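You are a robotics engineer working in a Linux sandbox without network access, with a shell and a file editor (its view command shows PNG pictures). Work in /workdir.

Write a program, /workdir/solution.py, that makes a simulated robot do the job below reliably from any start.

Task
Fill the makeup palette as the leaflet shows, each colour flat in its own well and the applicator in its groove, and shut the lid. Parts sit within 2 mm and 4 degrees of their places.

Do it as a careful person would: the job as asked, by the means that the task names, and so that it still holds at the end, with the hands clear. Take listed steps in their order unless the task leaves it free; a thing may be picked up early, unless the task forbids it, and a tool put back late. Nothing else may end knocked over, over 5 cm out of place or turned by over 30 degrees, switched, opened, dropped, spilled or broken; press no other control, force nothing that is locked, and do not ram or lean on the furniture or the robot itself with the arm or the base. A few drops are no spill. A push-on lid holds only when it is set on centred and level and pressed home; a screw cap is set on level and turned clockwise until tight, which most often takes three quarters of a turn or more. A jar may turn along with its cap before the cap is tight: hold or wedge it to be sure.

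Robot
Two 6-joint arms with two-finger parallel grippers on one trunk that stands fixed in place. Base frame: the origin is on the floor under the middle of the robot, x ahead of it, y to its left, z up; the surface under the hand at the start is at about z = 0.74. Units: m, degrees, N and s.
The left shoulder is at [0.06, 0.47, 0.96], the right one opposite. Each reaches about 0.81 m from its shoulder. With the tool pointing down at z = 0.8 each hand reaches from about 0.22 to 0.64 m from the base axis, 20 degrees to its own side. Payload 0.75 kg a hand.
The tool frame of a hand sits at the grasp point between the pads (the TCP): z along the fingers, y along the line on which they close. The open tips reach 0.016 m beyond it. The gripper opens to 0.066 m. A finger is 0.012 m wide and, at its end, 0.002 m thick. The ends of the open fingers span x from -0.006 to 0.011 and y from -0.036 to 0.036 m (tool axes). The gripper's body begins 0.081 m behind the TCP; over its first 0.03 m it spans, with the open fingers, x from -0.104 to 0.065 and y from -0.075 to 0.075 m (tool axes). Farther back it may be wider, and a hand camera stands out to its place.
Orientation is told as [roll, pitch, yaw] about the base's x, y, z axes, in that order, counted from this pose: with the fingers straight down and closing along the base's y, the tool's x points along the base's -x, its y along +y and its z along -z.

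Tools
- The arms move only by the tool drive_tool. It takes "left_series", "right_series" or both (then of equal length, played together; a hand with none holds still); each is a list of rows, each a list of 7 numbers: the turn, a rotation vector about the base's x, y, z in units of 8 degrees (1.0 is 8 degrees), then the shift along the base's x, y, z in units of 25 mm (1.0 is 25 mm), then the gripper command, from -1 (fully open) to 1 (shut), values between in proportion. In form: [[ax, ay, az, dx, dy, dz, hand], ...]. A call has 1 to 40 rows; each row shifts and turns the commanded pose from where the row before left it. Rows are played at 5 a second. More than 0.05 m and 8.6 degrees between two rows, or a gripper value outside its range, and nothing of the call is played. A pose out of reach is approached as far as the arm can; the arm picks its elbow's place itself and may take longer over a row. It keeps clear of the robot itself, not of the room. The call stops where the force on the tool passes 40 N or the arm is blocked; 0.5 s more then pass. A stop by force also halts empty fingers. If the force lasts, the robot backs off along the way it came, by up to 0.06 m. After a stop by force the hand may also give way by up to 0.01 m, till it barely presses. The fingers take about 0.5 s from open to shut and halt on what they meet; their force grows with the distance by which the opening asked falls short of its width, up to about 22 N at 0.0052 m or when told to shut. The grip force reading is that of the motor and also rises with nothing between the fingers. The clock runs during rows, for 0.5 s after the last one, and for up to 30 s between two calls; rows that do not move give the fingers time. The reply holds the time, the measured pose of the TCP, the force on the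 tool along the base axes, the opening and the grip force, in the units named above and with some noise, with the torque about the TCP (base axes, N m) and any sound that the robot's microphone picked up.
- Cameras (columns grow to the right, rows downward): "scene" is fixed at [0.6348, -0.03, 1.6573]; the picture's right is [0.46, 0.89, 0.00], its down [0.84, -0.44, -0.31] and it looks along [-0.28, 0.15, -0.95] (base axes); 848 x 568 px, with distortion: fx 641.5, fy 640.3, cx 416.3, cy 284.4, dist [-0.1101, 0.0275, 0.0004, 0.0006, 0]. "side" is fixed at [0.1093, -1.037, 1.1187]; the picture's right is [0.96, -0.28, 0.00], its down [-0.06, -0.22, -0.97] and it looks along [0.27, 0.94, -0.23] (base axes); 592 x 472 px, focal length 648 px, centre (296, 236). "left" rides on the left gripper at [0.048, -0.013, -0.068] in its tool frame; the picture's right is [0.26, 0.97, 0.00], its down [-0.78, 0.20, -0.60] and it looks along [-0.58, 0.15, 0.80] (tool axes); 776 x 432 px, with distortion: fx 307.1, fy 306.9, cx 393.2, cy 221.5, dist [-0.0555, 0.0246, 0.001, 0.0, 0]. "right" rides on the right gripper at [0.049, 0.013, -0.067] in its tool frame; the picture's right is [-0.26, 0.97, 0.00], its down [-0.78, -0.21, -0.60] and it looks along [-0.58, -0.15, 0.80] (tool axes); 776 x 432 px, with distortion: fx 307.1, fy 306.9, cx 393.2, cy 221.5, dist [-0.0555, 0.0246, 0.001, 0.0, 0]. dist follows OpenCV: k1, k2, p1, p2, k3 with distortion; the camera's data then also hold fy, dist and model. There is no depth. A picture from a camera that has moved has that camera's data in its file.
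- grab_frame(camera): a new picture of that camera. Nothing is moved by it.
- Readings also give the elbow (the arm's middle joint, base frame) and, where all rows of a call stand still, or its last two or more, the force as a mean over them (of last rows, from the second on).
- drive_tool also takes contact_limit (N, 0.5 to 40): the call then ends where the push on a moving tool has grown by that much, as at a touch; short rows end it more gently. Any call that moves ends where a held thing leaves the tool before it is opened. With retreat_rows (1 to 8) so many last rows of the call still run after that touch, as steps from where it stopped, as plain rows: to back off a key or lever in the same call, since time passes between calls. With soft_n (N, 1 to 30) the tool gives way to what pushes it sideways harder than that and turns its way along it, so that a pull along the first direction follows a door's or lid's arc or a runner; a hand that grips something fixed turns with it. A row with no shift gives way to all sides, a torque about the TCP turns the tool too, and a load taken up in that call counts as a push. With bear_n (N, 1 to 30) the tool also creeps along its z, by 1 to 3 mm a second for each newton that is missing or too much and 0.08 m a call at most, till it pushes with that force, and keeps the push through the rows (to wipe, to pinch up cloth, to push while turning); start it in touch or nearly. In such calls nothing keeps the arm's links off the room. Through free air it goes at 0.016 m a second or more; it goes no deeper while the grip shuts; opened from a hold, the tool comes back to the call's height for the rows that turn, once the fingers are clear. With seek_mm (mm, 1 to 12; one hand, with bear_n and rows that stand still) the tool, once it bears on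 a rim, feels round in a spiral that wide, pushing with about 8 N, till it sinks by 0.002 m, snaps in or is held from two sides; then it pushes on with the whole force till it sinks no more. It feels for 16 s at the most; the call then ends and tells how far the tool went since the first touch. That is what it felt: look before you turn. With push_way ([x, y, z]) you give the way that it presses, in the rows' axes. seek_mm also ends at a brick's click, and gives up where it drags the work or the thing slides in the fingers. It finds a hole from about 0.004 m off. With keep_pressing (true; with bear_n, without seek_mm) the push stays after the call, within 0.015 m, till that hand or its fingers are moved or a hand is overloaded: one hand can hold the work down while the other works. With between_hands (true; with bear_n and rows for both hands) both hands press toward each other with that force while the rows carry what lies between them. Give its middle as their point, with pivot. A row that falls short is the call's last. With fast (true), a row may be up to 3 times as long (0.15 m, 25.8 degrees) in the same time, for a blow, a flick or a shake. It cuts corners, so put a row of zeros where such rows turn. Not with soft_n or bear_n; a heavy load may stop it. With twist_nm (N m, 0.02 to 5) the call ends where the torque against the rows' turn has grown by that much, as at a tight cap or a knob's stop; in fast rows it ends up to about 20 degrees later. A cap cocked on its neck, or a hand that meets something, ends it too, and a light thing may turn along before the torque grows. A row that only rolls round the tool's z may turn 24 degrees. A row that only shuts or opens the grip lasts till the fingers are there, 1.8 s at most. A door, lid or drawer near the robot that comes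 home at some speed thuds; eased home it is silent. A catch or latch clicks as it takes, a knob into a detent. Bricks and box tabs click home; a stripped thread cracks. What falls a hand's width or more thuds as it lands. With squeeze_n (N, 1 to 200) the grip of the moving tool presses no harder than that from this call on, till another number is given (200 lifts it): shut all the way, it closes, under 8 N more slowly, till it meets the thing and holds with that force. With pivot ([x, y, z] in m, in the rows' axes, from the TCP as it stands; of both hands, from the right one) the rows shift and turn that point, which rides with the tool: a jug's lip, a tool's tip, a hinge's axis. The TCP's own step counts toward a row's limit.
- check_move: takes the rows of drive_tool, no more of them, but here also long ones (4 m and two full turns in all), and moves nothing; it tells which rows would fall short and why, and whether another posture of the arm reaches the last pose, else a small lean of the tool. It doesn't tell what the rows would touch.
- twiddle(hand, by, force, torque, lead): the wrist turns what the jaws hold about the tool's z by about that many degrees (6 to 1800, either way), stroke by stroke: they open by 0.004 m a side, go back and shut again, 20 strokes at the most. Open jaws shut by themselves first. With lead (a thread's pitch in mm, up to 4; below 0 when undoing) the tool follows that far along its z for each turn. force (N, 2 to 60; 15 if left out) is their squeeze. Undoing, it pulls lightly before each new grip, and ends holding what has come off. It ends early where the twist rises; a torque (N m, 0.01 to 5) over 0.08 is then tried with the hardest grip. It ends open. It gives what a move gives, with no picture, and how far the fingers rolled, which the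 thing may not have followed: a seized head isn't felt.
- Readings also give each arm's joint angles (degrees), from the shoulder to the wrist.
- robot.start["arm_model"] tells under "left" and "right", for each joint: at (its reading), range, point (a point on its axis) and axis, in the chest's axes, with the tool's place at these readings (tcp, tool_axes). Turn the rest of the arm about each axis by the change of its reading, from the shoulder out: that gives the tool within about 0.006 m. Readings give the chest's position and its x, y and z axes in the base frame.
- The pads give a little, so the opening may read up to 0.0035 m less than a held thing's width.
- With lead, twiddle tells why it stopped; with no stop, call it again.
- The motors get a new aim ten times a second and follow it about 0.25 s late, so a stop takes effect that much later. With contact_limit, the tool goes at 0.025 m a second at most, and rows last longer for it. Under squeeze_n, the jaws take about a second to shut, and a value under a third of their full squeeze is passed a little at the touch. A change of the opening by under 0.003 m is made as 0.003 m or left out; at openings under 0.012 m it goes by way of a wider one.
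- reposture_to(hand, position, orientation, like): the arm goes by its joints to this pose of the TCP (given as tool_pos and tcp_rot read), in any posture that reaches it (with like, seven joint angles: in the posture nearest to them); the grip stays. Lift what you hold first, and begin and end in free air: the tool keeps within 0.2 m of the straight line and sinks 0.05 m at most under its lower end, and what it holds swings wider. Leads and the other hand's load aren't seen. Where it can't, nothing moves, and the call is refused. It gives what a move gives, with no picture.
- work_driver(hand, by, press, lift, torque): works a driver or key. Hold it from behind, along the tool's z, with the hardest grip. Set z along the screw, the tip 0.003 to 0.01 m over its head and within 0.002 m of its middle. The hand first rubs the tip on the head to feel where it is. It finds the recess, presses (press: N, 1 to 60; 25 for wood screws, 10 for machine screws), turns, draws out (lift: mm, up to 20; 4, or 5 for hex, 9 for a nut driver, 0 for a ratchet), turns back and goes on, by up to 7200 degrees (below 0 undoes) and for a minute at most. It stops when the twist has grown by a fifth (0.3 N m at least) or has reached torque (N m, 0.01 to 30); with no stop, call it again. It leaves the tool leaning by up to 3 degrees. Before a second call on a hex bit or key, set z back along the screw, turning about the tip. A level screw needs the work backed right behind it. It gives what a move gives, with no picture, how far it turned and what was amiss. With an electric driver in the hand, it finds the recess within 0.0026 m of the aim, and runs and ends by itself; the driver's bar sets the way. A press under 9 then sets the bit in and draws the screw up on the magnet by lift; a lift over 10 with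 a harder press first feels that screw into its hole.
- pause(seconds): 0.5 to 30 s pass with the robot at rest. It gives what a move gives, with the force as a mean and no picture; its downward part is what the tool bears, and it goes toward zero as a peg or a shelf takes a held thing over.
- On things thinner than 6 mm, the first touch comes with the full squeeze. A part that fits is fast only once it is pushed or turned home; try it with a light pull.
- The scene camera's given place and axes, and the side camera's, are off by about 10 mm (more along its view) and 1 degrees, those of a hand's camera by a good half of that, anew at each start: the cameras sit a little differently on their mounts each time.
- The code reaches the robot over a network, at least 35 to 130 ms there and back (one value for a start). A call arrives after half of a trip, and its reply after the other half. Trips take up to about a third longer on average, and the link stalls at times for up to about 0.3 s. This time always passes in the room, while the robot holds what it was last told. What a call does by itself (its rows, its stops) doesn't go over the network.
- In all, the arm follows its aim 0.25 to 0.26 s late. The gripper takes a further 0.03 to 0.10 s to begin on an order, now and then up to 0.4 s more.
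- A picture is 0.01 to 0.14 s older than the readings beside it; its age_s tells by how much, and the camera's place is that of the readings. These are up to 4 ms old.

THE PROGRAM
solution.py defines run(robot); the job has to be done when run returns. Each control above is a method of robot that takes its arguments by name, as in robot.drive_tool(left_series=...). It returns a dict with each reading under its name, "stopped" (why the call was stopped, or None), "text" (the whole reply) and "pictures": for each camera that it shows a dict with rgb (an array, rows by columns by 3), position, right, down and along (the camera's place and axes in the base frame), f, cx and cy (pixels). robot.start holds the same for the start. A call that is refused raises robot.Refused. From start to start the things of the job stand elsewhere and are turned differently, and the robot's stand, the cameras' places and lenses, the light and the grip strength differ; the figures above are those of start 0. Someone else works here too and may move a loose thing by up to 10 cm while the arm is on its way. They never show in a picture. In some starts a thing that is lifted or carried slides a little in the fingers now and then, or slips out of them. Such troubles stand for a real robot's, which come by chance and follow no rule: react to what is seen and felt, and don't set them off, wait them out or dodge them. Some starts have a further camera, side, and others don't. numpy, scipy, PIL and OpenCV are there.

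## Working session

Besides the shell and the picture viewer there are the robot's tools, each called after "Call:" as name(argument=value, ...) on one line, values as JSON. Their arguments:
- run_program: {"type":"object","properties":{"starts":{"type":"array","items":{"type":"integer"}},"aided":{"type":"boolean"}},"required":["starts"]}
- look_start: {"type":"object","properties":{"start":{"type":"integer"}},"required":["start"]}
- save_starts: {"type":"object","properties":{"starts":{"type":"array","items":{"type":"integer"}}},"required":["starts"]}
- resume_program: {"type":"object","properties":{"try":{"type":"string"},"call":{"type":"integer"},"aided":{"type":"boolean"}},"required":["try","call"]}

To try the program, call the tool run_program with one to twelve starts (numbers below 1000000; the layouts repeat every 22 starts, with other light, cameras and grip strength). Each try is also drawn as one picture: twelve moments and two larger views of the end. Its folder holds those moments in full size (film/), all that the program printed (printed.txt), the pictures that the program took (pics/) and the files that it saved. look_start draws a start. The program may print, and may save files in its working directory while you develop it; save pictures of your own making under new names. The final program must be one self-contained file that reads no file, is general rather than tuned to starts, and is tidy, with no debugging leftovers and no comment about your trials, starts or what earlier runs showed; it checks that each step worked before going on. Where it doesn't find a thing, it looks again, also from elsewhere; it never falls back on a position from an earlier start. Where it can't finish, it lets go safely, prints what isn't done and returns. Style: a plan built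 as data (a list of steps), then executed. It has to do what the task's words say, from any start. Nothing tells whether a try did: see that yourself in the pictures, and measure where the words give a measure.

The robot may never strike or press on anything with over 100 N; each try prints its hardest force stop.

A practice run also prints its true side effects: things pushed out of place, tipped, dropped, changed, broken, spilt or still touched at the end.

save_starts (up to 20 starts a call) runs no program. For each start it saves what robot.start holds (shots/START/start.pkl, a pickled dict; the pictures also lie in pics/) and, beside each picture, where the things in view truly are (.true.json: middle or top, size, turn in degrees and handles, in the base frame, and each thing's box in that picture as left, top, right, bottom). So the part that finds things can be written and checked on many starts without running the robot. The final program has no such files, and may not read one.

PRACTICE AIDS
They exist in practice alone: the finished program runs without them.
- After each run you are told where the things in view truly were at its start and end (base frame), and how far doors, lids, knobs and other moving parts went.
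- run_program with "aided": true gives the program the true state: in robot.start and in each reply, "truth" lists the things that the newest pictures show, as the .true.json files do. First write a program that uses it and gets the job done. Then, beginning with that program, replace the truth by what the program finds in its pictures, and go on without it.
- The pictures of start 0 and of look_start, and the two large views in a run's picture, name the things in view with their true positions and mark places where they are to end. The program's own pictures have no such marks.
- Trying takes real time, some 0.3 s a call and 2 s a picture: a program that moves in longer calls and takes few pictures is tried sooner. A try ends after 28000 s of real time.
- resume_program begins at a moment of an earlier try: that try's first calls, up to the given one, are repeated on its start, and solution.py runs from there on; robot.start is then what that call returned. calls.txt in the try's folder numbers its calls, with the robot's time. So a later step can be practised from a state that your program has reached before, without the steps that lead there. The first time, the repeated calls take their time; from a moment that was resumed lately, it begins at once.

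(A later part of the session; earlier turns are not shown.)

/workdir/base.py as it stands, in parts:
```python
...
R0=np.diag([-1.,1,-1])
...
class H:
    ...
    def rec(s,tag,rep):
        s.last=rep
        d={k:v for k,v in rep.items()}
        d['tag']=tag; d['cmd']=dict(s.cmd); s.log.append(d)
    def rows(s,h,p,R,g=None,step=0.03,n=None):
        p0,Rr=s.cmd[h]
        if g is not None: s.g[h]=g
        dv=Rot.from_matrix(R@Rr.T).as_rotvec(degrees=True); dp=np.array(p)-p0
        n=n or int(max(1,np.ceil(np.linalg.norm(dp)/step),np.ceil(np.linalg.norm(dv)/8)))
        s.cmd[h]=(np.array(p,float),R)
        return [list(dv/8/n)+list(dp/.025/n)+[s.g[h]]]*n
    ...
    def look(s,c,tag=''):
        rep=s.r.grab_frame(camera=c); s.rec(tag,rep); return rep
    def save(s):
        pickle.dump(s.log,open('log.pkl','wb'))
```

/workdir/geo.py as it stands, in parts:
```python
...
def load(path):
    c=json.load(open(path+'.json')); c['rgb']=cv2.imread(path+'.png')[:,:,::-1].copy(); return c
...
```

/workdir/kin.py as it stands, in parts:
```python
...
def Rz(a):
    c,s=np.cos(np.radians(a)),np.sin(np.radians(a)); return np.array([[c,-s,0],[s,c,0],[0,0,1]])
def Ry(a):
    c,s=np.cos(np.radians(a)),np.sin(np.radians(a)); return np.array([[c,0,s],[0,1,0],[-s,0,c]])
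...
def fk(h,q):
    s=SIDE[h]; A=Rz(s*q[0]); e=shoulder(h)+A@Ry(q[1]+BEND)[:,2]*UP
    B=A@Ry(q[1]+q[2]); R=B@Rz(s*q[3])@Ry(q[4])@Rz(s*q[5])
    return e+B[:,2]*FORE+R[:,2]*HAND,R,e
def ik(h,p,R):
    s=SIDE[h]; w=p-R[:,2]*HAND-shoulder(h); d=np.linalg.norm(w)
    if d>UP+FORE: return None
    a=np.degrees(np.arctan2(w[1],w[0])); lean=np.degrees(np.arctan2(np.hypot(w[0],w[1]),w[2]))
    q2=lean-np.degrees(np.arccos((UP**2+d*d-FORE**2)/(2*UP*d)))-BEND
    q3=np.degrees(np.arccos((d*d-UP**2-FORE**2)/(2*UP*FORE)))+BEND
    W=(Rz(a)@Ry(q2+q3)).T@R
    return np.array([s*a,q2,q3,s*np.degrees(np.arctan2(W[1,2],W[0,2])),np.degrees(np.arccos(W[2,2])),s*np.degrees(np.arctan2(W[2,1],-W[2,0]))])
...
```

```bash
cd /workdir; cat $(ls -d runs/* | tail -1)/printed.txt | sed 's/  */ /g' | cut -c1-900
```

```text
park right t 2.2 cmd [ 0.3 -0.3 1. ] err [-1.1 1.7 7.8] [ 0.2 -0.1 0. ] F [5.3, 6.2, 2.3] w 0.0659 0.2 None [] [35.6, -11.4, 0.0, 112.6, 0.1, 78.6, 35.5]
start left t 4.3 cmd [0.43 0.2 0.85] err [-0.3 3.1 3.9] [-0.7 0.1 0.5] F [2.8, -0.8, 4.4] w 0.0659 0.0 None [] [38.4, 18.7, 0.0, 109.0, -10.6, 33.4, 26.7]
pause 5.4 [-0.7 2.7 2.4] [-0.4 -0.6 0.5 0.9 -0.2 -0.8] [-0.57 -1.4 -1.15 -0.14 -0.18 0.02]
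pause 6.4 [-0.6 2.7 1.9] [-0.4 -0.6 0.6 0.7 -0.5 -0.7] [-0.51 -2.29 -2.39 -0.17 -0.68 0.05]
pause 7.5 [-0.6 2.8 1.6] [-0.4 -0.6 0.7 0.7 -0.5 -0.7] [-0.27 -1.36 -1.37 -0.07 -0.44 0.04]
pause 8.5 [-0.7 2.9 1.5] [-0.4 -0.6 0.7 0.7 -0.5 -0.7] [-0.11 -1.14 -1.13 -0.02 -0.36 0.05]
pause 9.6 [-0.9 2.9 1.3] [-0.4 -0.6 0.7 0.7 -0.6 -0.7] [-0.33 -1.22 -1.16 -0.1 -0.31 0.03]
pause 10.6 [-1. 3. 1.1] [-0.4 -0.6 0.8 0.6 -0.6 -0.7] [-0.3 -1.38 -1.34 -0.07 -0.41 0.06]
pause 11.7 [-1.2 3.3 1. ] [-0.4 -0.6 0.8 0.6 -0.6 -0.7] [-0.84 -0.95 -1.01 -0.12 -0.29 0.09]
pause 12.7 [-1.3 3.3 0.9] [-0.4 -0.6 0.8 0.6 -0.6 -0.7] [-0.08 -0.63 -0.57 -0.01 -0.16 0.03]
pause 13.7 [-1.4 3.4 0.7] [-0.4 -0.6 0.8 0.6 -0.6 -0.7] [ 0.14 -0.48 -0.56 0.08 -0.2 0.06]
pause 14.8 [-1.5 3.4 0.6] [-0.4 -0.6 0.8 0.6 -0.6 -0.7] [ 0.08 -0.93 -0.84 0.01 -0.25 0.02]
pause5 20.3 [-2.1 3.3 0.2] [-0.4 -0.5 0.9 0.6 -0.6 -0.7] [-0.06 -0.41 -0.05 0.06 0.08 0.07]
pause5 25.9 [-2.4 3.3 -0.2] [-0.3 -0.5 0.9 0.6 -0.6 -0.7] [-0.06 -0.89 -0.01 0.05 0.2 0.04]
pause5 31.4 [-2.4 3.1 -0.6] [-0.3 -0.5 0.9 0.6 -0.6 -0.7] [ 0.36 -0.5 -0.12 0.11 0. 0.02]
zero 32.2 [-2.4 3.1 -0.6] [-0.3 -0.5 0.9 0.6 -0.6 -0.7] [ 0.07 -0.24 0.17 0.08 0.14 0.03]
zero 32.9 [-2.4 3.1 -0.7] [-0.3 -0.5 0.9 0.6 -0.6 -0.7] [-0.4 -0.52 -0.04 -0.05 0.13 0.04]
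zero 33.7 [-2.5 3.1 -0.7] [-0.3 -0.5 0.9 0.6 -0.6 -0.7] [ 0.26 -0.33 0.21 0.08 0.18 -0. ]
zero 34.4 [-2.5 3.1 -0.7] [-0.3 -0.4 0.9 0.6 -0.6 -0.7] [-0.14 -0.62 -0.03 -0.01 0.14 0.01]
zero 35.2 [-2.5 3.1 -0.7] [-0.3 -0.4 0.9 0.6 -0.6 -0.7] [-0.13 -0.69 -0.21 -0.01 0.05 0.02]
zero 35.9 [-2.5 3.1 -0.8] [-0.3 -0.4 0.9 0.6 -0.6 -0.7] [-0.26 -0.28 0.13 -0.01 0.17 0.04]
zero 36.7 [-2.5 3.1 -0.8] [-0.3 -0.4 0.9 0.6 -0.6 -0.7] [-0.13 -0.2 0.51 0.04 0.36 0.04]
zero 37.4 [-2.6 3.1 -0.8] [-0.3 -0.4 0.9 0.6 -0.6 -0.7] [-0.48 -0.24 0.32 -0.1 0.3 0. ]
zero 38.2 [-2.6 3. -0.9] [-0.3 -0.4 0.9 0.6 -0.6 -0.7] [-0.11 -0.44 0.16 0.05 0.19 0.05]
zero 38.9 [-2.6 3. -0.9] [-0.3 -0.4 0.9 0.6 -0.6 -0.7] [-0.11 -0.69 -0.48 -0.07 -0.13 -0.01]
other 39.7 [-2.6 3. -0.9] [-0.3 -0.4 0.9 0.6 -0.6 -0.7] [-0.5 -0.64 -0.07 -0.05 0.14 0.05]
other 40.5 [-2.6 3. -0.9] [-0.3 -0.4 0.9 0.6 -0.6 -0.7] [-0.48 0.19 0.69 -0.02 0.36 0.04]
other 41.2 [-2.6 3. -1. ] [-0.3 -0.4 0.9 0.6 -0.6 -0.7] [-0.25 -0.6 -0.19 -0.05 0.06 0.02]
other 42.0 [-2.7 3. -1. ] [-0.3 -0.4 0.9 0.6 -0.6 -0.7] [-0.32 -0.43 -0.03 -0.02 0.09 0.05]
up 43.1 [ -5.1 5.1 -11.1] [-0.3 0.7 1.3 0.5 -0.6 -0.4] [0.33 2.85 2.11 0.2 0.36 0.03]
pause 44.2 [ -5.1 5.1 -10.8] [-0.3 0.6 1.2 0.5 -0.5 -0.4] [-0.12 2.82 2.14 0.15 0.43 0.07]
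pause 45.2 [ -4.9 4.8 -10.4] [-0.3 0.6 1.2 0.5 -0.5 -0.4] [0.21 2.68 1.95 0.19 0.33 0.04]
pause 46.3 [ -4.7 4.6 -10.1] [-0.2 0.6 1.2 0.5 -0.5 -0.4] [0.25 2.45 1.77 0.17 0.28 0.04]
down 48.8 [-1.2 1.2 3.8] [-0.2 -0.8 0.6 0.7 -0.4 -1. ] [-0.43 -2.02 -1.73 -0.18 -0.34 0. ]
pause 49.9 [-1.3 1.3 3.6] [-0.2 -0.8 0.6 0.7 -0.4 -1. ] [-1. -1.89 -1.71 -0.28 -0.35 0.01]
pause 50.9 [-1.5 1.4 3.3] [-0.2 -0.8 0.6 0.7 -0.4 -1. ] [-0.38 -1.93 -1.47 -0.19 -0.24 -0.03]
pause 52.0 [-1.4 1.7 3.1] [-0.2 -0.8 0.7 0.7 -0.4 -1. ] [-0.37 -1.75 -1.53 -0.18 -0.35 -0.05]
up 53.1 [ -5.5 5.1 -11.9] [-0.2 0.7 1.4 0.5 -0.7 -0.5] [0.11 3.01 2.13 0.19 0.34 0.06]
pause 54.1 [ -5.5 5.1 -11.4] [-0.2 0.7 1.3 0.5 -0.6 -0.5] [0.09 2.67 1.9 0.16 0.28 0.07]
pause 55.2 [ -5.3 5. -10.9] [-0.2 0.7 1.3 0.5 -0.6 -0.5] [-0.24 2.87 2.05 0.04 0.34 0.02]
pause 56.2 [ -5.1 4.8 -10.5] [-0.2 0.6 1.2 0.5 -0.6 -0.5] [ 0.41 2.35 0.97 0.19 -0.18 0.03]
down 58.8 [-0.7 0.8 4.3] [-0.2 -0.8 0.5 0.8 -0.3 -1.1] [-0.37 -1.69 -1.61 -0.17 -0.36 -0.03]
pause 59.9 [-1. 1.1 3.4] [-0.2 -0.7 0.5 0.7 -0.3 -1. ] [-0.06 -1.44 -1.33 -0.13 -0.29 -0.05]
pause 60.9 [-1.2 1.2 3.2] [-0.2 -0.7 0.6 0.7 -0.3 -1. ] [-0.11 -1.53 -1.24 -0.08 -0.26 -0.02]
pause 61.9 [-1.3 1.2 3. ] [-0.2 -0.7 0.6 0.7 -0.3 -1. ] [-0.66 -2.16 -1.57 -0.27 -0.24 -0.03]
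up 63.1 [ -6.2 5.4 -12.2] [-0.2 0.6 1.5 0.5 -0.8 -0.6] [0.75 2.68 1.78 0.32 0.21 0.05]
pause 64.1 [ -6. 5. -11.2] [-0.2 0.6 1.4 0.5 -0.7 -0.6] [0.15 2.64 2.22 0.22 0.47 0.08]
pause 65.2 [ -5.8 4.9 -10.9] [-0.2 0.6 1.4 0.5 -0.7 -0.6] [0.32 2.35 1.88 0.21 0.36 0.05]
pause 66.2 [ -5.5 4.8 -10.6] [-0.2 0.5 1.4 0.5 -0.7 -0.6] [-0.05 2.45 1.72 0.09 0.28 0.03]
down 68.8 [-0.7 0.7 3.8] [-0.2 -0.8 0.5 0.8 -0.4 -1.2] [-0.02 -2.02 -1.88 -0.09 -0.49 -0.02]
pause 69.8 [-0.9 0.8 3.5] [-0.2 -0.7 0.5 0.7 -0.4 -1.2] [-0.09 -1.67 -1.52 -0.09 -0.33 -0.01]
pause 70.8 [-1. 0.9 3.3] [-0.2 -0.7 0.5 0.7 -0.4 -1.1] [-0.1 -1.33 -1.02 -0.07 -0.12 -0.02]
pause 71.9 [-1. 0.8 3.2] [-0.2 -0.7 0.6 0.7 -0.4 -1.1] [ 0.16 -1.69 -1.72 -0.08 -0.46 -0.05]
step 72.6 [-0.9 0.7 3.9] [-0.2 -0.8 0.6 0.7 -0.5 -1.2] [-0.31 -2.2 -2.01 -0.2 -0.49 -0.04]
step 73.4 [-0.8 1.1 3.3] [-0.2 -0.7 0.6 0.7 -0.5 -1.2] [-0.59 -1.89 -1.77 -0.24 -0.4 -0.03]
step 74.1 [-0.7 1.3 3.5] [-0.2 -0.8 0.6 0.6 -0.5 -1. ] [-0.22 -1.87 -1.67 -0.16 -0.37 -0.02]
step 74.9 [-0.9 0.9 3.4] [-0.2 -0.7 0.5 0.7 -0.4 -1. ] [-0.25 -2.14 -1.95 -0.16 -0.47 -0.03]
step 75.7 [-0.6 0.8 3.6] [-0.2 -0.7 0.5 0.6 -0.4 -1. ] [-0.23 -2.29 -2.01 -0.18 -0.48 -0.02]
step 76.4 [-0.5 0.7 2.8] [-0.2 -0.6 0.4 0.6 -0.5 -1. ] [-0.35 -2.26 -2.03 -0.17 -0.49 -0. ]
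step 77.2 [-0.5 0.7 3.4] [-0.2 -0.6 0.5 0.7 -0.4 -1. ] [-0.39 -1.99 -1.55 -0.17 -0.27 -0.03]
step 77.9 [-1.1 1.1 3.3] [-0.2 -0.8 0.7 0.7 -0.6 -1. ] [-0.05 -1.74 -1.89 -0.1 -0.55 -0. ]
step 78.7 [-0.8 1. 2.9] [-0.2 -0.7 0.6 0.6 -0.6 -0.9] [-0.64 -1.66 -1.4 -0.22 -0.25 -0.03]
step 79.4 [-1. 1.1 3.1] [-0.2 -0.7 0.6 0.6 -0.4 -1. ] [-0.67 -2.05 -1.74 -0.25 -0.34 -0.04]
step 80.2 [-0.9 0.9 3.7] [-0.2 -0.8 0.5 0.7 -0.4 -1. ] [-0.36 -2.22 -1.82 -0.16 -0.38 -0.02]
step 80.9 [-0.8 0.9 3.5] [-0.2 -0.7 0.5 0.6 -0.4 -1. ] [-0.3 -1.99 -1.66 -0.14 -0.34 -0.02]
step 81.7 [-0.4 0.7 3. ] [-0.2 -0.7 0.5 0.6 -0.6 -1. ] [-0.36 -1.72 -1.53 -0.15 -0.31 -0.02]
step 82.4 [-1.1 1.1 3.4] [-0.2 -0.8 0.6 0.6 -0.5 -0.9] [-0.14 -2.34 -2.3 -0.17 -0.67 -0.05]
step 83.2 [-1. 1. 3.9] [-0.2 -0.8 0.6 0.7 -0.4 -1. ] [-0.11 -2.07 -2. -0.14 -0.52 -0.03]
step 83.9 [-1.4 1.2 3.4] [-0.2 -0.8 0.7 0.7 -0.5 -0.9] [-0.28 -1.71 -1.72 -0.19 -0.42 -0.06]
step 84.7 [-1.2 1.3 3.9] [-0.2 -0.9 0.8 0.6 -0.5 -0.9] [ 0.2 -2.33 -2.19 -0.06 -0.61 -0. ]
step 85.4 [-1.4 1. 3.5] [-0.2 -0.9 0.7 0.7 -0.6 -1. ] [ 0.3 -1.87 -1.35 0.03 -0.25 0.02]
step 86.2 [-1.8 1.4 2.6] [-0.2 -0.7 0.7 0.7 -0.4 -1.1] [ 0.39 -1.22 -0.31 0.09 0.17 0.01]
step 86.9 [-1.5 1.1 3.6] [-0.2 -0.8 0.7 0.8 -0.5 -1.1] [-0.37 -1.88 -1.35 -0.1 -0.21 0.02]
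stepcl 87.9 [-1.5 1.3 3.6] [-0.2 -0.8 0.7 0.6 -0.5 -0.9] [-0.5 -2. -1.91 -0.17 -0.48 0.01]
stepcl 88.8 [-1.3 1.2 4. ] [-0.2 -0.8 0.6 0.7 -0.4 -1. ] [-0.27 -1.76 -1.68 -0.16 -0.41 -0.05]
stepcl 89.8 [-1.4 1.3 2.8] [-0.2 -0.7 0.7 0.7 -0.3 -0.9] [-0.26 -1.09 -0.51 -0.12 0.09 -0.04]
stepcl 90.7 [-1. 0.8 2.9] [-0.2 -0.6 0.6 0.7 -0.5 -1. ] [ 0.04 -1.78 -1.23 -0.09 -0.19 -0.03]
stepcl 91.7 [-0.6 0.8 3.6] [-0.2 -0.7 0.6 0.6 -0.6 -1. ] [ 0.06 -2.07 -1.84 -0.07 -0.47 0. ]
repo 92.5 [-3.7 5.3 -6.4] [-0.2 0.4 0.6 -0.3 0.1 0.2] [-0.79 0.13 2.35 -0.09 1.24 -0.06]
 [1.4, 0.6, 0.3]
right_moment: [-0.02, -0.02, -0.02]
right_width: 0.0659
right_grip_force: 0.1
right_joint angles: [35.3, -12.1, 0.0, 113.2, 0.3, 78.5, 35.3]
right_elbow: [0.056, -0.4731, 1.2659]
chest position: [-0.0001, -0.0001, 0.96]
chest axes: [[1.0, 0.0, 0.0], [0.0, 1.0, 0.0], [0.0, 0.0, 1.0]]
pause 93.5 [-3.7 5.3 -6.4] [-0.2 0.4 0.6 -0.3 0.1 0.2] [-0.57 -0.54 1.56 -0.06 0.93 -0.04]
pause 94.5 [-3.6 5.2 -6.4] [-0.2 0.4 0.6 -0.3 0.1 0.2] [-0.45 -0.23 1.99 0.01 1.07 -0. ]
pause 95.6 [-3.6 5.1 -6.4] [-0.2 0.4 0.6 -0.3 0.1 0.2] [-0.91 0.19 2.17 -0.11 1.13 -0.04]
zero 96.3 [-3.5 5. -6.4] [-0.2 0.4 0.5 -0.3 0.1 0.2] [-0.67 -0.21 1.63 -0.09 0.94 -0.05]
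repo 97.1 [-3.5 4.9 -6.4] [-0.2 0.4 0.5 -0.3 0.1 0.2] [-0.74 -0.26 1.37 -0.13 0.79 -0.05]
: [0.5, 0.0, 0.2]
right_moment: [-0.02, 0.02, -0.03]
right_width: 0.0659
right_grip_force: 0.1
right_joint angles: [35.3, -12.1, 0.0, 113.2, 0.3, 78.5, 35.3]
right_elbow: [0.056, -0.4731, 1.2659]
chest position: [-0.0001, -0.0001, 0.96]
chest axes: [[1.0, 0.0, 0.0], [0.0, 1.0, 0.0], [0.0, 0.0, 1.0]]
pause 98.1 [-3.4 4.8 -6.4] [-0.1 0.5 0.5 -0.3 0.1 0.2] [-0.34 -0.2 1.39 -0.02 0.77 -0.03]
pause 99.2 [-3.3 4.6 -6.4] [-0.1 0.5 0.5 -0.3 0.1 0.2] [-0.3 -0.27 1.28 0. 0.73 -0.02]
pause 100.2 [-3.3 4.5 -6.4] [-0.1 0.5 0.5 -0.3 0.1 0.2] [-0.45 -0.16 1.27 -0.05 0.73 -0.03]
zero 101.0 [-3.3 4.5 -6.4] [-0.1 0.5 0.5 -0.3 0.1 0.2] [-0.46 0.05 1.54 -0.06 0.79 -0.06]
repo 101.7 [-3.3 4.4 -6.4] [-0.1 0.5 0.5 -0.3 0.1 0.2] [-0.49 -0.6 0.7 -0.09 0.52 -0.03]
 [0.0, -0.2, 0.5]
right_moment: [-0.02, 0.02, -0.02]
right_width: 0.0659
right_grip_force: 0.0
right_joint angles: [35.3, -12.1, 0.0, 113.2, 0.3, 78.5, 35.3]
right_elbow: [0.056, -0.4731, 1.2659]
chest position: [-0.0001, -0.0001, 0.96]
chest axes: [[1.0, 0.0, 0.0], [0.0, 1.0, 0.0], [0.0, 0.0, 1.0]]
pause 102.8 [-3.2 4.3 -6.4] [-0.1 0.5 0.4 -0.3 0.1 0.2] [-0.71 -0.09 1.14 -0.11 0.64 -0.03]
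pause 103.8 [-3.2 4.3 -6.4] [-0.1 0.5 0.4 -0.3 0.1 0.3] [-0.28 -0.32 1.09 -0.03 0.62 -0.04]
pause 104.9 [-3.2 4.2 -6.5] [-0.1 0.5 0.4 -0.3 0.1 0.3] [-0.38 -0.5 0.84 -0.06 0.54 -0.04]
zero 105.6 [-3.2 4.2 -6.5] [-0.1 0.5 0.4 -0.3 0.1 0.3] [-0.19 -0.16 0.95 -0.02 0.55 -0.02]
{'stopped': None, 'text': 'left hand would fall short: row 1 (row 1: joint 2 at its end (1 is at the shoulder); short by 0.258 m and 0.0 degrees; no clear posture reaches the last pose from here)', 'left hand would fall short': 'row 1 (row 1: joint 2 at its end (1 is at the shoulder); short by 0.258 m and 0.0 degrees; no clear posture reaches the last pose from here)', 'truth': [{'name': 'makeup palette', 'centre': [0.458, -0.007, 0.748], 'size': [0.19, 0.146, 0.017], 'yaw': -91.0, 'tilt': 0, 'foot_top_z': [0.74, 0.756]}, {'name': 'white eyeshadow pan', 'centre': [0.465, 0.16, 0.76], 'size': [0.026, 0.026, 0.008], 'yaw': -90.0, 'tilt': 0, 'foot_top_z': [0.756, 0.764]}, {'name': 'yellow eyeshadow pan', 'centre': [0.41, 0.16, 0.76], 'size': [0.026, 0.026, 0.008], 'yaw': -90.0, 'tilt': 0, 'foot_top_z': [0.756, 0.764]}, {'name': 'orange eyeshadow pan', 'centre': [0.52, 0.215, 0.76], 'size': 
```

```bash
cd /workdir; cat > e4.py <<'EOF'
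def tool(yaw,tilt):
    return Rz(yaw)@Ry(-tilt)@R0
def run(robot):
    h=H(robot)
    T={t['name']:t for t in robot.start['truth']}
    pal=np.array(T['makeup palette']['centre']); blk=np.array(T['black eyeshadow pan']['centre']); hl=np.array(T['highlighter pan']['centre'])
    def jgo(a,q,g=None):
        q0=ik(a,*h.cmd[a]); 
        if g is not None: h.g[a]=g
        n=max(2,int(np.abs(q-q0).max()/4)+1); rows=[]
        for i in range(1,n+1):
            p,R,_=fk(a,q0+(q-q0)*i/n); rows+=h.rows(a,p,R,step=0.04)
        for i in range(0,len(rows),40):
            rep=robot.drive_tool(**{a+'_series':rows[i:i+40]}); h.rec('',rep)
            if rep['stopped']: print(rep['stopped'])
    def tip(a,p,yaw,tilt,g=None,look=True):
        R=tool(yaw,tilt); q=ik(a,np.array(p)-R[:,2]*.016,R)
        if q is None or q[2]<30 or q[4]<15 or abs(q[5])>170: print('skip',p,yaw,tilt,q); return
        jgo(a,q,g)
        if look: h.look(a,tag=f'{a} {yaw} {tilt}'); print(a,np.round(p,3),yaw,tilt,q.round(0))
    try:
        for a,s in (('left',1),('right',-1)):
            tip(a,[0.28,s*0.3,0.95],0,0,look=False)
        for a in ('left','right'):
            for g in (-1,-0.5,0,0.3,0.7,1):
                h.g[a]=g; rep=robot.drive_tool(**{a+'_series':[[0]*6+[g]]*4}); h.rec('',rep); h.look(a,tag='finger')
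            h.g[a]=-1
        h.look('scene','scene')
        a='left'
        w=pal+[-0.03,0.035,0]; w[2]=0.785; b=blk.copy(); b[2]=0.79; up=np.array([0,0,0.06])
        for yaw,tilt in ((-30,0),(-30,15),(-30,30),(0,25),(-70,25)):
            tip(a,b+up,yaw,tilt,g=-0.3,look=False); tip(a,b,yaw,tilt); tip(a,b+up/2,yaw,tilt,look=False)
            tip(a,w+up/2,yaw,tilt,look=False); tip(a,w,yaw,tilt); tip(a,w+up,yaw,tilt,look=False)
        tip(a,[0.35,0.2,0.92],0,0,look=False)
        tip(a,[0.35,0.2,0.92],120,0,look=False)
        for yaw,tilt in ((165,-15),(165,-30),(190,-25)):
            tip(a,b+up,yaw,tilt,g=-0.3,look=False); tip(a,b,yaw,tilt); tip(a,b+up/2,yaw,tilt,look=False)
            tip(a,w+up/2,yaw,tilt,look=False); tip(a,w,yaw,tilt); tip(a,w+up,yaw,tilt,look=False)
        tip(a,[0.28,0.3,0.95],120,0,look=False)
        a='right'
        w=pal+[-0.03,-0.045,0]; w[2]=0.785; b=hl+[0,-0.02,0]; b[2]=0.79
        for yaw,tilt in ((0,0),(0,25),(90,25),(40,30)):
            tip(a,b+up,yaw,tilt,g=-0.8,look=False); tip(a,b,yaw,tilt); tip(a,b+up/2,yaw,tilt,look=False)
            tip(a,w+up/2,yaw,tilt,look=False); tip(a,w,yaw,tilt); tip(a,w+up,yaw,tilt,look=False)
        tip(a,[0.35,-0.2,0.92],0,0,look=False)
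        tip(a,[0.35,-0.2,0.92],-120,0,look=False)
        for yaw,tilt in ((180,-25),(-90,-25)):
            tip(a,b+up,yaw,tilt,look=False); tip(a,b,yaw,tilt); tip(a,b+up/2,yaw,tilt,look=False)
            tip(a,w+up/2,yaw,tilt,look=False); tip(a,w,yaw,tilt); tip(a,w+up,yaw,tilt,look=False)
    finally:
        h.save()
EOF
cat base.py kin.py e4.py > solution.py
```

```text
(no output)
```

Call:
run_program(starts=[0,21,12], aided=true)

```text
start 0: the program ran to its end; ended at 229 s after 143 calls; force stops 0; side effects: none; picture: runs/007_start0/film.png
truly, at the start (base frame, m): makeup palette middle [0.458, -0.007, 0.748], turned -91.0 degrees; white eyeshadow pan middle [0.465, 0.16, 0.76], turned -90.0 degrees; yellow eyeshadow pan middle [0.41, 0.16, 0.76], turned -90.0 degrees; orange eyeshadow pan middle [0.52, 0.215, 0.76], turned -90.0 degrees; red eyeshadow pan middle [0.41, 0.27, 0.76], turned -90.0 degrees; purple eyeshadow pan middle [0.52, 0.16, 0.76], turned -90.0 degrees; blue eyeshadow pan middle [0.465, 0.27, 0.76], turned -90.0 degrees; green eyeshadow pan middle [0.41, 0.215, 0.76], turned -90.0 degrees; brown eyeshadow pan middle [0.52, 0.27, 0.76], turned -90.0 degrees; black eyeshadow pan middle [0.465, 0.215, 0.76], turned -90.0 degrees; highlighter pan middle [0.465, -0.17, 0.76], turned -87.0 degrees; blusher pan middle [0.41, -0.17, 0.76], turned -87.0 degrees; bronzer pan middle [0.52, -0.17, 0.76], turned -87.0 degrees; applicator middle [0.465, -0.235, 0.76], turned 0.0 degrees; palette lid middle [0.563, -0.008, 0.82], turned to 112.8 degrees (shut 0.0, open 115.0); blusher board middle [0.465, -0.195, 0.748], turned -90.0 degrees
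truly, at the end (base frame, m): makeup palette middle [0.458, -0.007, 0.748], turned -91.0 degrees; white eyeshadow pan middle [0.465, 0.16, 0.76], turned -90.0 degrees; yellow eyeshadow pan middle [0.41, 0.16, 0.76], turned -90.0 degrees; orange eyeshadow pan middle [0.52, 0.215, 0.76], turned -90.0 degrees; red eyeshadow pan middle [0.41, 0.27, 0.76], turned -90.0 degrees; purple eyeshadow pan middle [0.52, 0.16, 0.76], turned -90.0 degrees; blue eyeshadow pan middle [0.465, 0.27, 0.76], turned -90.0 degrees; green eyeshadow pan middle [0.41, 0.215, 0.76], turned -90.0 degrees; brown eyeshadow pan middle [0.52, 0.27, 0.76], turned -90.0 degrees; black eyeshadow pan middle [0.465, 0.215, 0.76], turned -90.0 degrees; highlighter pan middle [0.465, -0.17, 0.76], turned -87.0 degrees; blusher pan middle [0.41, -0.17, 0.76], turned -87.0 degrees; bronzer pan middle [0.52, -0.17, 0.76], turned -87.0 degrees; applicator middle [0.465, -0.235, 0.76], turned 0.0 degrees; palette lid middle [0.563, -0.008, 0.82], turned to 112.8 degrees (shut 0.0, open 115.0); blusher board middle [0.465, -0.195, 0.748], turned -90.0 degrees
truly, parts that move: palette lid turns from 0 (shut) to 115 (open) degrees: 112.8 at the start, 112.8 to 112.8 on the way, 112.8 at the end
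left [0.465 0.215 0.79 ] -30 0 [32. 36. 86. -0. 58.  2.]
left [0.428 0.028 0.785] -30 0 [50. 57. 47. -0. 76. 20.]
left [0.465 0.215 0.79 ] -30 15 [ 32.  29. 102.  -1.  34.   3.]
left [0.428 0.028 0.785] -30 15 [52. 45. 72. -7. 50. 26.]
skip [0.465 0.215 0.79 ] -30 30 [ 32.83416118  24.59790683 115.75564102  -8.36956396   9.77897651
  10.70459841]
skip [0.465 0.215 0.82 ] -30 30 [ 32.83416118  20.29825041 115.14146048  -5.60677453  14.65777047
   7.8803623 ]
left [0.428 0.028 0.785] -30 30 [ 55.  39.  88. -27.  28.  46.]
left [0.465 0.215 0.79 ] 0 25 [ 39.  28. 107. -33.  29.  66.]
left [0.428 0.028 0.785] 0 25 [ 58.  46.  72. -27.  51.  74.]
left [0.465 0.215 0.79 ] -70 25 [ 24.  28. 106.  34.  32. -73.]
left [0.428 0.028 0.785] -70 25 [ 47.  41.  83.  17.  34. -36.]
left [0.465 0.215 0.79 ] 165 -15 [  34.   29.  102.   -9.   36. -154.]
left [0.428 0.028 0.785] 165 -15 [  54.   47.   69.  -12.   53. -135.]
left [0.465 0.215 0.79 ] 165 -30 [  37.   25.  114.  -42.   16. -120.]
left [0.428 0.028 0.785] 165 -30 [  57.   42.   83.  -34.   37. -113.]
left [0.465 0.215 0.79 ] 190 -25 [  41.   29.  105.  -35.   35. -102.]
left [0.428 0.028 0.785] 190 -25 [ 59.  49.  67. -28.  58. -98.]
right [ 0.465 -0.19   0.79 ] 0 0 [35. 38. 82.  0. 60. 35.]
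right [ 0.428 -0.052  0.785] 0 0 [49. 52. 57.  0. 71. 49.]
right [ 0.465 -0.19   0.79 ] 0 25 [ 42.  30. 103. -32.  32.  67.]
right [ 0.428 -0.052  0.785] 0 25 [ 56.  43.  80. -29.  47.  74.]
right [ 0.465 -0.19   0.79 ] 90 25 [ 25.  34.  96.  33.  44. -88.]
right [ 0.428 -0.052  0.785] 90 25 [ 42.  41.  83.  28.  43. -67.]
skip [ 0.465 -0.19   0.79 ] 40 30 [ 33.16444778  26.37691186 112.3028032   16.65201659  11.98594234
 -22.23524697]
right [ 0.428 -0.052  0.785] 40 30 [ 51.  36.  95. -16.  20.  24.]
right [ 0.465 -0.19   0.79 ] 180 -25 [  42.   30.  103.  -32.   32. -113.]
right [ 0.428 -0.052  0.785] 180 -25 [  56.   43.   80.  -29.   47. -106.]
right [ 0.465 -0.19   0.79 ] -90 -25 [25. 34. 96. 33. 44. 92.]
right [ 0.428 -0.052  0.785] -90 -25 [ 42.  41.  83.  28.  43. 113.]

start 21: the program ran to its end; ended at 227 s after 144 calls; force stops 0; side effects: none; picture: runs/007_start21/film.png
truly, at the start (base frame, m): makeup palette middle [0.443, -0.038, 0.748], turned -94.0 degrees; white eyeshadow pan middle [0.465, 0.11, 0.76], turned -90.0 degrees; yellow eyeshadow pan middle [0.41, 0.11, 0.76], turned -90.0 degrees; orange eyeshadow pan middle [0.52, 0.165, 0.76], turned -90.0 degrees; red eyeshadow pan middle [0.41, 0.22, 0.76], turned -90.0 degrees; purple eyeshadow pan middle [0.52, 0.11, 0.76], turned -90.0 degrees; blue eyeshadow pan middle [0.465, 0.22, 0.76], turned -90.0 degrees; green eyeshadow pan middle [0.41, 0.165, 0.76], turned -90.0 degrees; brown eyeshadow pan middle [0.52, 0.22, 0.76], turned -90.0 degrees; black eyeshadow pan middle [0.465, 0.165, 0.76], turned -90.0 degrees; highlighter pan middle [0.465, -0.22, 0.76], turned -87.0 degrees; blusher pan middle [0.41, -0.22, 0.76], turned -87.0 degrees; bronzer pan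 middle [0.52, -0.22, 0.76], turned -87.0 degrees; applicator middle [0.465, -0.285, 0.76], turned 0.0 degrees; eyeshadow board middle [0.465, 0.165, 0.748], turned -90.0 degrees; palette lid middle [0.548, -0.046, 0.82], turned to 112.8 degrees (shut 0.0, open 115.0)
truly, at the end (base frame, m): makeup palette middle [0.443, -0.038, 0.748], turned -94.0 degrees; white eyeshadow pan middle [0.465, 0.11, 0.76], turned -90.0 degrees; yellow eyeshadow pan middle [0.41, 0.11, 0.76], turned -90.0 degrees; orange eyeshadow pan middle [0.52, 0.165, 0.76], turned -90.0 degrees; red eyeshadow pan middle [0.41, 0.22, 0.76], turned -90.0 degrees; purple eyeshadow pan middle [0.52, 0.11, 0.76], turned -90.0 degrees; blue eyeshadow pan middle [0.465, 0.22, 0.76], turned -90.0 degrees; green eyeshadow pan middle [0.41, 0.165, 0.76], turned -90.0 degrees; brown eyeshadow pan middle [0.52, 0.22, 0.76], turned -90.0 degrees; black eyeshadow pan middle [0.465, 0.165, 0.76], turned -90.0 degrees; highlighter pan middle [0.465, -0.22, 0.76], turned -87.0 degrees; blusher pan middle [0.41, -0.22, 0.76], turned -87.0 degrees; bronzer pan middle [0.52, -0.22, 0.76], turned -87.0 degrees; applicator middle [0.465, -0.285, 0.76], turned 0.0 degrees; palette lid middle [0.548, -0.046, 0.82], turned to 112.8 degrees (shut 0.0, open 115.0); blusher board middle [0.465, -0.245, 0.748], turned -90.0 degrees
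truly, parts that move: palette lid turns from 0 (shut) to 115 (open) degrees: 112.8 at the start, 112.8 to 112.8 on the way, 112.8 at the end
left [0.465 0.165 0.79 ] -30 0 [37. 41. 77. -0. 62.  7.]
left [ 0.413 -0.003  0.785] -30 0 [53. 62. 36. -0. 81. 23.]
skip [ 0.413 -0.003  0.845] -30 0 [53.26601212 60.24675221 29.00637115 -0.         90.74687664 23.26601212]
left [0.465 0.165 0.79 ] -30 15 [38. 33. 94. -3. 38. 10.]
left [ 0.413 -0.003  0.785] -30 15 [56. 49. 65. -8. 53. 30.]
skip [0.465 0.165 0.79 ] -30 30 [ 38.86057351  28.29558582 108.56601618 -18.38950274  14.13010673
  25.55774188]
left [ 0.413 -0.003  0.785] -30 30 [ 58.  42.  82. -27.  31.  48.]
left [0.465 0.165 0.79 ] 0 25 [ 44.  32.  99. -31.  35.  68.]
left [ 0.413 -0.003  0.785] 0 25 [ 61.  50.  65. -27.  55.  74.]
left [0.465 0.165 0.79 ] -70 25 [ 30.  32. 100.  30.  32. -63.]
left [ 0.413 -0.003  0.785] -70 25 [ 50.  43.  79.  14.  35. -30.]
left [0.465 0.165 0.79 ] 165 -15 [  40.   33.   93.  -10.   40. -149.]
left [ 0.413 -0.003  0.785] 165 -15 [  57.   50.   62.  -12.   57. -133.]
left [0.465 0.165 0.79 ] 165 -30 [  43.   29.  106.  -39.   22. -119.]
left [ 0.413 -0.003  0.785] 165 -30 [  61.   45.   77.  -33.   41. -112.]
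left [0.465 0.165 0.79 ] 190 -25 [  46.   34.   95.  -32.   41. -102.]
left [ 0.413 -0.003  0.785] 190 -25 [ 62.  53.  58. -27.  63. -97.]
right [ 0.465 -0.24   0.79 ] 0 0 [30. 34. 90.  0. 56. 30.]
right [ 0.413 -0.083  0.785] 0 0 [48. 45. 71.  0. 64. 48.]
right [ 0.465 -0.24   0.79 ] 0 25 [ 36.  26. 111. -34.  27.  65.]
right [ 0.413 -0.083  0.785] 0 25 [ 56.  37.  90. -31.  42.  77.]
right [ 0.465 -0.24   0.79 ] 90 25 [ 19.  31. 101.  35.  45. -95.]
right [ 0.413 -0.083  0.785] 90 25 [ 40.  36.  92.  31.  39. -72.]
skip [ 0.465 -0.24   0.79 ] 40 30 [ 26.49168192  23.29418294 118.27787901  36.57577732  11.30311947
 -47.79288207]
right [ 0.413 -0.083  0.785] 40 30 [ 50.  31. 104. -18.  16.  26.]
right [ 0.465 -0.24   0.79 ] 180 -25 [  36.   26.  111.  -34.   27. -115.]
right [ 0.413 -0.083  0.785] 180 -25 [  56.   37.   90.  -31.   42. -103.]
right [ 0.465 -0.24   0.79 ] -90 -25 [ 19.  31. 101.  35.  45.  85.]
right [ 0.413 -0.083  0.785] -90 -25 [ 40.  36.  92.  31.  39. 108.]

start 12: the program ran to its end; ended at 226 s after 141 calls; force stops 0; side effects: none; picture: runs/007_start12/film.png
truly, at the start (base frame, m): makeup palette middle [0.463, 0.033, 0.748], turned -89.0 degrees; white eyeshadow pan middle [0.472, 0.209, 0.76], turned -96.0 degrees; yellow eyeshadow pan middle [0.417, 0.215, 0.76], turned -96.0 degrees; orange eyeshadow pan middle [0.532, 0.258, 0.76], turned -96.0 degrees; red eyeshadow pan middle [0.429, 0.324, 0.76], turned -96.0 degrees; purple eyeshadow pan middle [0.527, 0.203, 0.76], turned -96.0 degrees; blue eyeshadow pan middle [0.483, 0.319, 0.76], turned -96.0 degrees; green eyeshadow pan middle [0.423, 0.27, 0.76], turned -96.0 degrees; brown eyeshadow pan middle [0.538, 0.313, 0.76], turned -96.0 degrees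; black eyeshadow pan middle [0.478, 0.264, 0.76], turned -96.0 degrees; highlighter pan middle [0.465, -0.12, 0.76], turned -87.0 degrees; blusher pan middle [0.41, -0.12, 0.76], turned -87.0 degrees; bronzer pan middle [0.52, -0.12, 0.76], turned -87.0 degrees; applicator middle [0.465, -0.185, 0.76], turned 0.0 degrees; eyeshadow board middle [0.478, 0.264, 0.748], turned -96.0 degrees; blusher board middle [0.465, -0.145, 0.748], turned -90.0 degrees
truly, at the end (base frame, m): makeup palette middle [0.529, 0.063, 0.748], turned -93.0 degrees; white eyeshadow pan middle [0.472, 0.209, 0.76], turned -96.0 degrees; yellow eyeshadow pan middle [0.417, 0.215, 0.76], turned -96.0 degrees; orange eyeshadow pan middle [0.532, 0.258, 0.76], turned -96.0 degrees; red eyeshadow pan middle [0.429, 0.324, 0.76], turned -96.0 degrees; purple eyeshadow pan middle [0.527, 0.203, 0.76], turned -96.0 degrees; blue eyeshadow pan middle [0.483, 0.319, 0.76], turned -96.0 degrees; green eyeshadow pan middle [0.423, 0.27, 0.76], turned -96.0 degrees; brown eyeshadow pan middle [0.538, 0.313, 0.76], turned -96.0 degrees; black eyeshadow pan middle [0.478, 0.264, 0.76], turned -96.0 degrees; highlighter pan middle [0.465, -0.12, 0.76], turned -87.0 degrees; blusher pan middle [0.41, -0.12, 0.76], turned -87.0 degrees; bronzer pan middle [0.52, -0.12, 0.76], turned -87.0 degrees; applicator middle [0.465, -0.185, 0.76], turned 0.0 degrees; blusher board middle [0.465, -0.145, 0.748], turned -90.0 degrees; palette lid middle [0.636, 0.057, 0.82], turned to 114.2 degrees (shut 0.0, open 115.0)
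truly, parts that move: palette lid turns from 0 (shut) to 115 (open) degrees: 112.8 at the start, 112.8 to 114.2 on the way, 114.2 at the end
left [0.478 0.264 0.79 ] -30 0 [26. 34. 90. -0. 56. -4.]
left [0.433 0.068 0.785] -30 0 [47. 50. 61. -0. 69. 17.]
left [0.478 0.264 0.79 ] -30 15 [ 26.  27. 106.   2.  33.  -6.]
left [0.433 0.068 0.785] -30 15 [49. 40. 81. -7. 44. 23.]
skip [0.478 0.264 0.79 ] -30 30 [ 25.10313266  23.08183114 118.68800168  16.44664729   8.67049989
 -20.51207448]
skip [0.478 0.264 0.82 ] -30 30 [ 25.10313266  18.62960525 118.06499146  10.44755127  13.61353694
 -14.40362375]
left [0.433 0.068 0.785] -30 30 [ 51.  35.  96. -28.  23.  45.]
left [0.478 0.264 0.79 ] 0 25 [ 32.  25. 112. -33.  25.  60.]
left [0.433 0.068 0.785] 0 25 [ 55.  41.  83. -29.  45.  74.]
left [0.478 0.264 0.79 ] -70 25 [ 17.  28. 107.  36.  35. -81.]
left [0.433 0.068 0.785] -70 25 [ 43.  37.  91.  22.  32. -44.]
left [0.478 0.264 0.79 ] 165 -15 [  28.   27.  105.   -6.   33. -163.]
left [0.433 0.068 0.785] 165 -15 [  51.   41.   79.  -12.   48. -137.]
skip [0.478 0.264 0.79 ] 165 -30 [  29.57363107   23.37084346  118.12977212  -38.11125564   11.76197025
 -129.78869533]
left [0.433 0.068 0.785] 165 -30 [  54.   37.   92.  -37.   32. -112.]
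left [0.478 0.264 0.79 ] 190 -25 [  34.   27.  109.  -36.   30. -107.]
left [0.433 0.068 0.785] 190 -25 [ 56.  43.  78. -29.  52. -97.]
right [ 0.465 -0.14   0.79 ] 0 0 [39. 44. 71.  0. 65. 39.]
right [ 0.433 -0.012  0.785] 0 0 [51. 63. 36.  0. 82. 51.]
skip [ 0.433 -0.012  0.845] 0 0 [50.8402677  60.54094035 28.42730136  0.         91.03175829 50.8402677 ]
right [ 0.465 -0.14   0.79 ] 0 25 [ 46.  35.  94. -30.  38.  68.]
right [ 0.433 -0.012  0.785] 0 25 [ 58.  49.  66. -26.  54.  72.]
right [ 0.465 -0.14   0.79 ] 90 25 [ 31.  37.  89.  31.  45. -80.]
right [ 0.433 -0.012  0.785] 90 25 [ 45.  47.  72.  25.  46. -60.]
skip [ 0.465 -0.14   0.79 ] 40 30 [ 38.9587013   30.18138046 104.88169709   2.01853041  14.94988141
  -2.85207653]
right [ 0.433 -0.012  0.785] 40 30 [ 53.  41.  85. -15.  26.  25.]
right [ 0.465 -0.14   0.79 ] 180 -25 [  46.   35.   94.  -30.   38. -112.]
right [ 0.433 -0.012  0.785] 180 -25 [  58.   49.   66.  -26.   54. -108.]
right [ 0.465 -0.14   0.79 ] -90 -25 [ 31.  37.  89.  31.  45. 100.]
right [ 0.433 -0.012  0.785] -90 -25 [ 45.  47.  72.  25.  46. 120.]
```

```bash
cd /workdir; ls runs; cat $(ls -d runs/* | tail -1)/printed.txt | sed 's/  */ /g' | cut -c1-200
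```

```text
003_start4
004_start0
005_start0
006_start0
007_start0
007_start12
007_start21
left [0.465 0.165 0.79 ] -30 0 [37. 41. 77. -0. 62. 7.]
left [ 0.413 -0.003 0.785] -30 0 [53. 62. 36. -0. 81. 23.]
skip [ 0.413 -0.003 0.845] -30 0 [53.26601212 60.24675221 29.00637115 -0. 90.74687664 23.26601212]
left [0.465 0.165 0.79 ] -30 15 [38. 33. 94. -3. 38. 10.]
left [ 0.413 -0.003 0.785] -30 15 [56. 49. 65. -8. 53. 30.]
skip [0.465 0.165 0.79 ] -30 30 [ 38.86057351 28.29558582 108.56601618 -18.38950274 14.13010673
 25.55774188]
left [ 0.413 -0.003 0.785] -30 30 [ 58. 42. 82. -27. 31. 48.]
left [0.465 0.165 0.79 ] 0 25 [ 44. 32. 99. -31. 35. 68.]
left [ 0.413 -0.003 0.785] 0 25 [ 61. 50. 65. -27. 55. 74.]
left [0.465 0.165 0.79 ] -70 25 [ 30. 32. 100. 30. 32. -63.]
left [ 0.413 -0.003 0.785] -70 25 [ 50. 43. 79. 14. 35. -30.]
left [0.465 0.165 0.79 ] 165 -15 [ 40. 33. 93. -10. 40. -149.]
left [ 0.413 -0.003 0.785] 165 -15 [ 57. 50. 62. -12. 57. -133.]
left [0.465 0.165 0.79 ] 165 -30 [ 43. 29. 106. -39. 22. -119.]
left [ 0.413 -0.003 0.785] 165 -30 [ 61. 45. 77. -33. 41. -112.]
left [0.465 0.165 0.79 ] 190 -25 [ 46. 34. 95. -32. 41. -102.]
left [ 0.413 -0.003 0.785] 190 -25 [ 62. 53. 58. -27. 63. -97.]
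right [ 0.465 -0.24 0.79 ] 0 0 [30. 34. 90. 0. 56. 30.]
right [ 0.413 -0.083 0.785] 0 0 [48. 45. 71. 0. 64. 48.]
right [ 0.465 -0.24 0.79 ] 0 25 [ 36. 26. 111. -34. 27. 65.]
right [ 0.413 -0.083 0.785] 0 25 [ 56. 37. 90. -31. 42. 77.]
right [ 0.465 -0.24 0.79 ] 90 25 [ 19. 31. 101. 35. 45. -95.]
right [ 0.413 -0.083 0.785] 90 25 [ 40. 36. 92. 31. 39. -72.]
skip [ 0.465 -0.24 0.79 ] 40 30 [ 26.49168192 23.29418294 118.27787901 36.57577732 11.30311947
 -47.79288207]
right [ 0.413 -0.083 0.785] 40 30 [ 50. 31. 104. -18. 16. 26.]
right [ 0.465 -0.24 0.79 ] 180 -25 [ 36. 26. 111. -34. 27. -115.]
right [ 0.413 -0.083 0.785] 180 -25 [ 56. 37. 90. -31. 42. -103.]
right [ 0.465 -0.24 0.79 ] -90 -25 [ 19. 31. 101. 35. 45. 85.]
right [ 0.413 -0.083 0.785] -90 -25 [ 40. 36. 92. 31. 39. 108.]
```

```bash
cd /workdir; python3 -c "
import pickle
L=pickle.load(open('runs/007_start12/log.pkl','rb'))
last=None
for i,d in enumerate(L):
    for t in d.get('truth',[]):
        if t['name']=='makeup palette' and t['centre']!=last:
            last=t['centre']; print(i,d['tag'],d.get('time_s'),t['centre'],t['yaw'],d['cmd']['left'][0].round(3),d['cmd']['right'][0].round(3))
"; ls runs/007_start12/pics | tr '\n' ' '
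```

```text
0  2.4 [0.463, 0.033, 0.748] -89.0 [0.28  0.3   0.966] [ 0.286 -0.024  0.949]
40  42.0 [0.464, 0.033, 0.748] -89.0 [0.429 0.07  0.8  ] [ 0.28  -0.3    0.966]
41 left -30 15 None [0.465, 0.033, 0.748] -89.0 [0.429 0.07  0.8  ] [ 0.28  -0.3    0.966]
42  43.2 [0.529, 0.063, 0.748] -93.0 [0.429 0.07  0.86 ] [ 0.28  -0.3    0.966]
000_left.json 000_left.png 000_right.json 000_right.png 000_scene.json 000_scene.png 000_side.json 000_side.png 005_left.json 005_left.png 007_left.json 007_left.png 009_left.json 009_left.png 012_left.json 012_left.png 014_left.json 014_left.png 016_left.json 016_left.png 018_right.json 018_right.png 021_right.json 021_right.png 023_right.json 023_right.png 025_right.json 025_right.png 027_right.json 027_right.png 030_right.json 030_right.png 031_scene.json 031_scene.png 034_left.json 034_left.png 039_left.json 039_left.png 044_left.json 044_left.png 048_left.json 048_left.png 055_left.json 055_left.png 060_left.json 060_left.png 064_left.json 064_left.png 070_left.json 070_left.png 075_left.json 075_left.png 087_left.json 087_left.png 092_left.json 092_left.png 099_left.json 099_left.png 103_left.json 103_left.png 108_left.json 108_left.png 116_right.json 116_right.png 120_right.json 120_right.png 124_right.json 124_right.png 128_right.json 128_right.png 133_right.json 133_right.png 137_right.json 137_right.png 144_right.json 144_right.png 153_right.json 153_right.png 157_right.json 157_right.png 163_right.json 163_right.png 167_right.json 167_right.png 
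```

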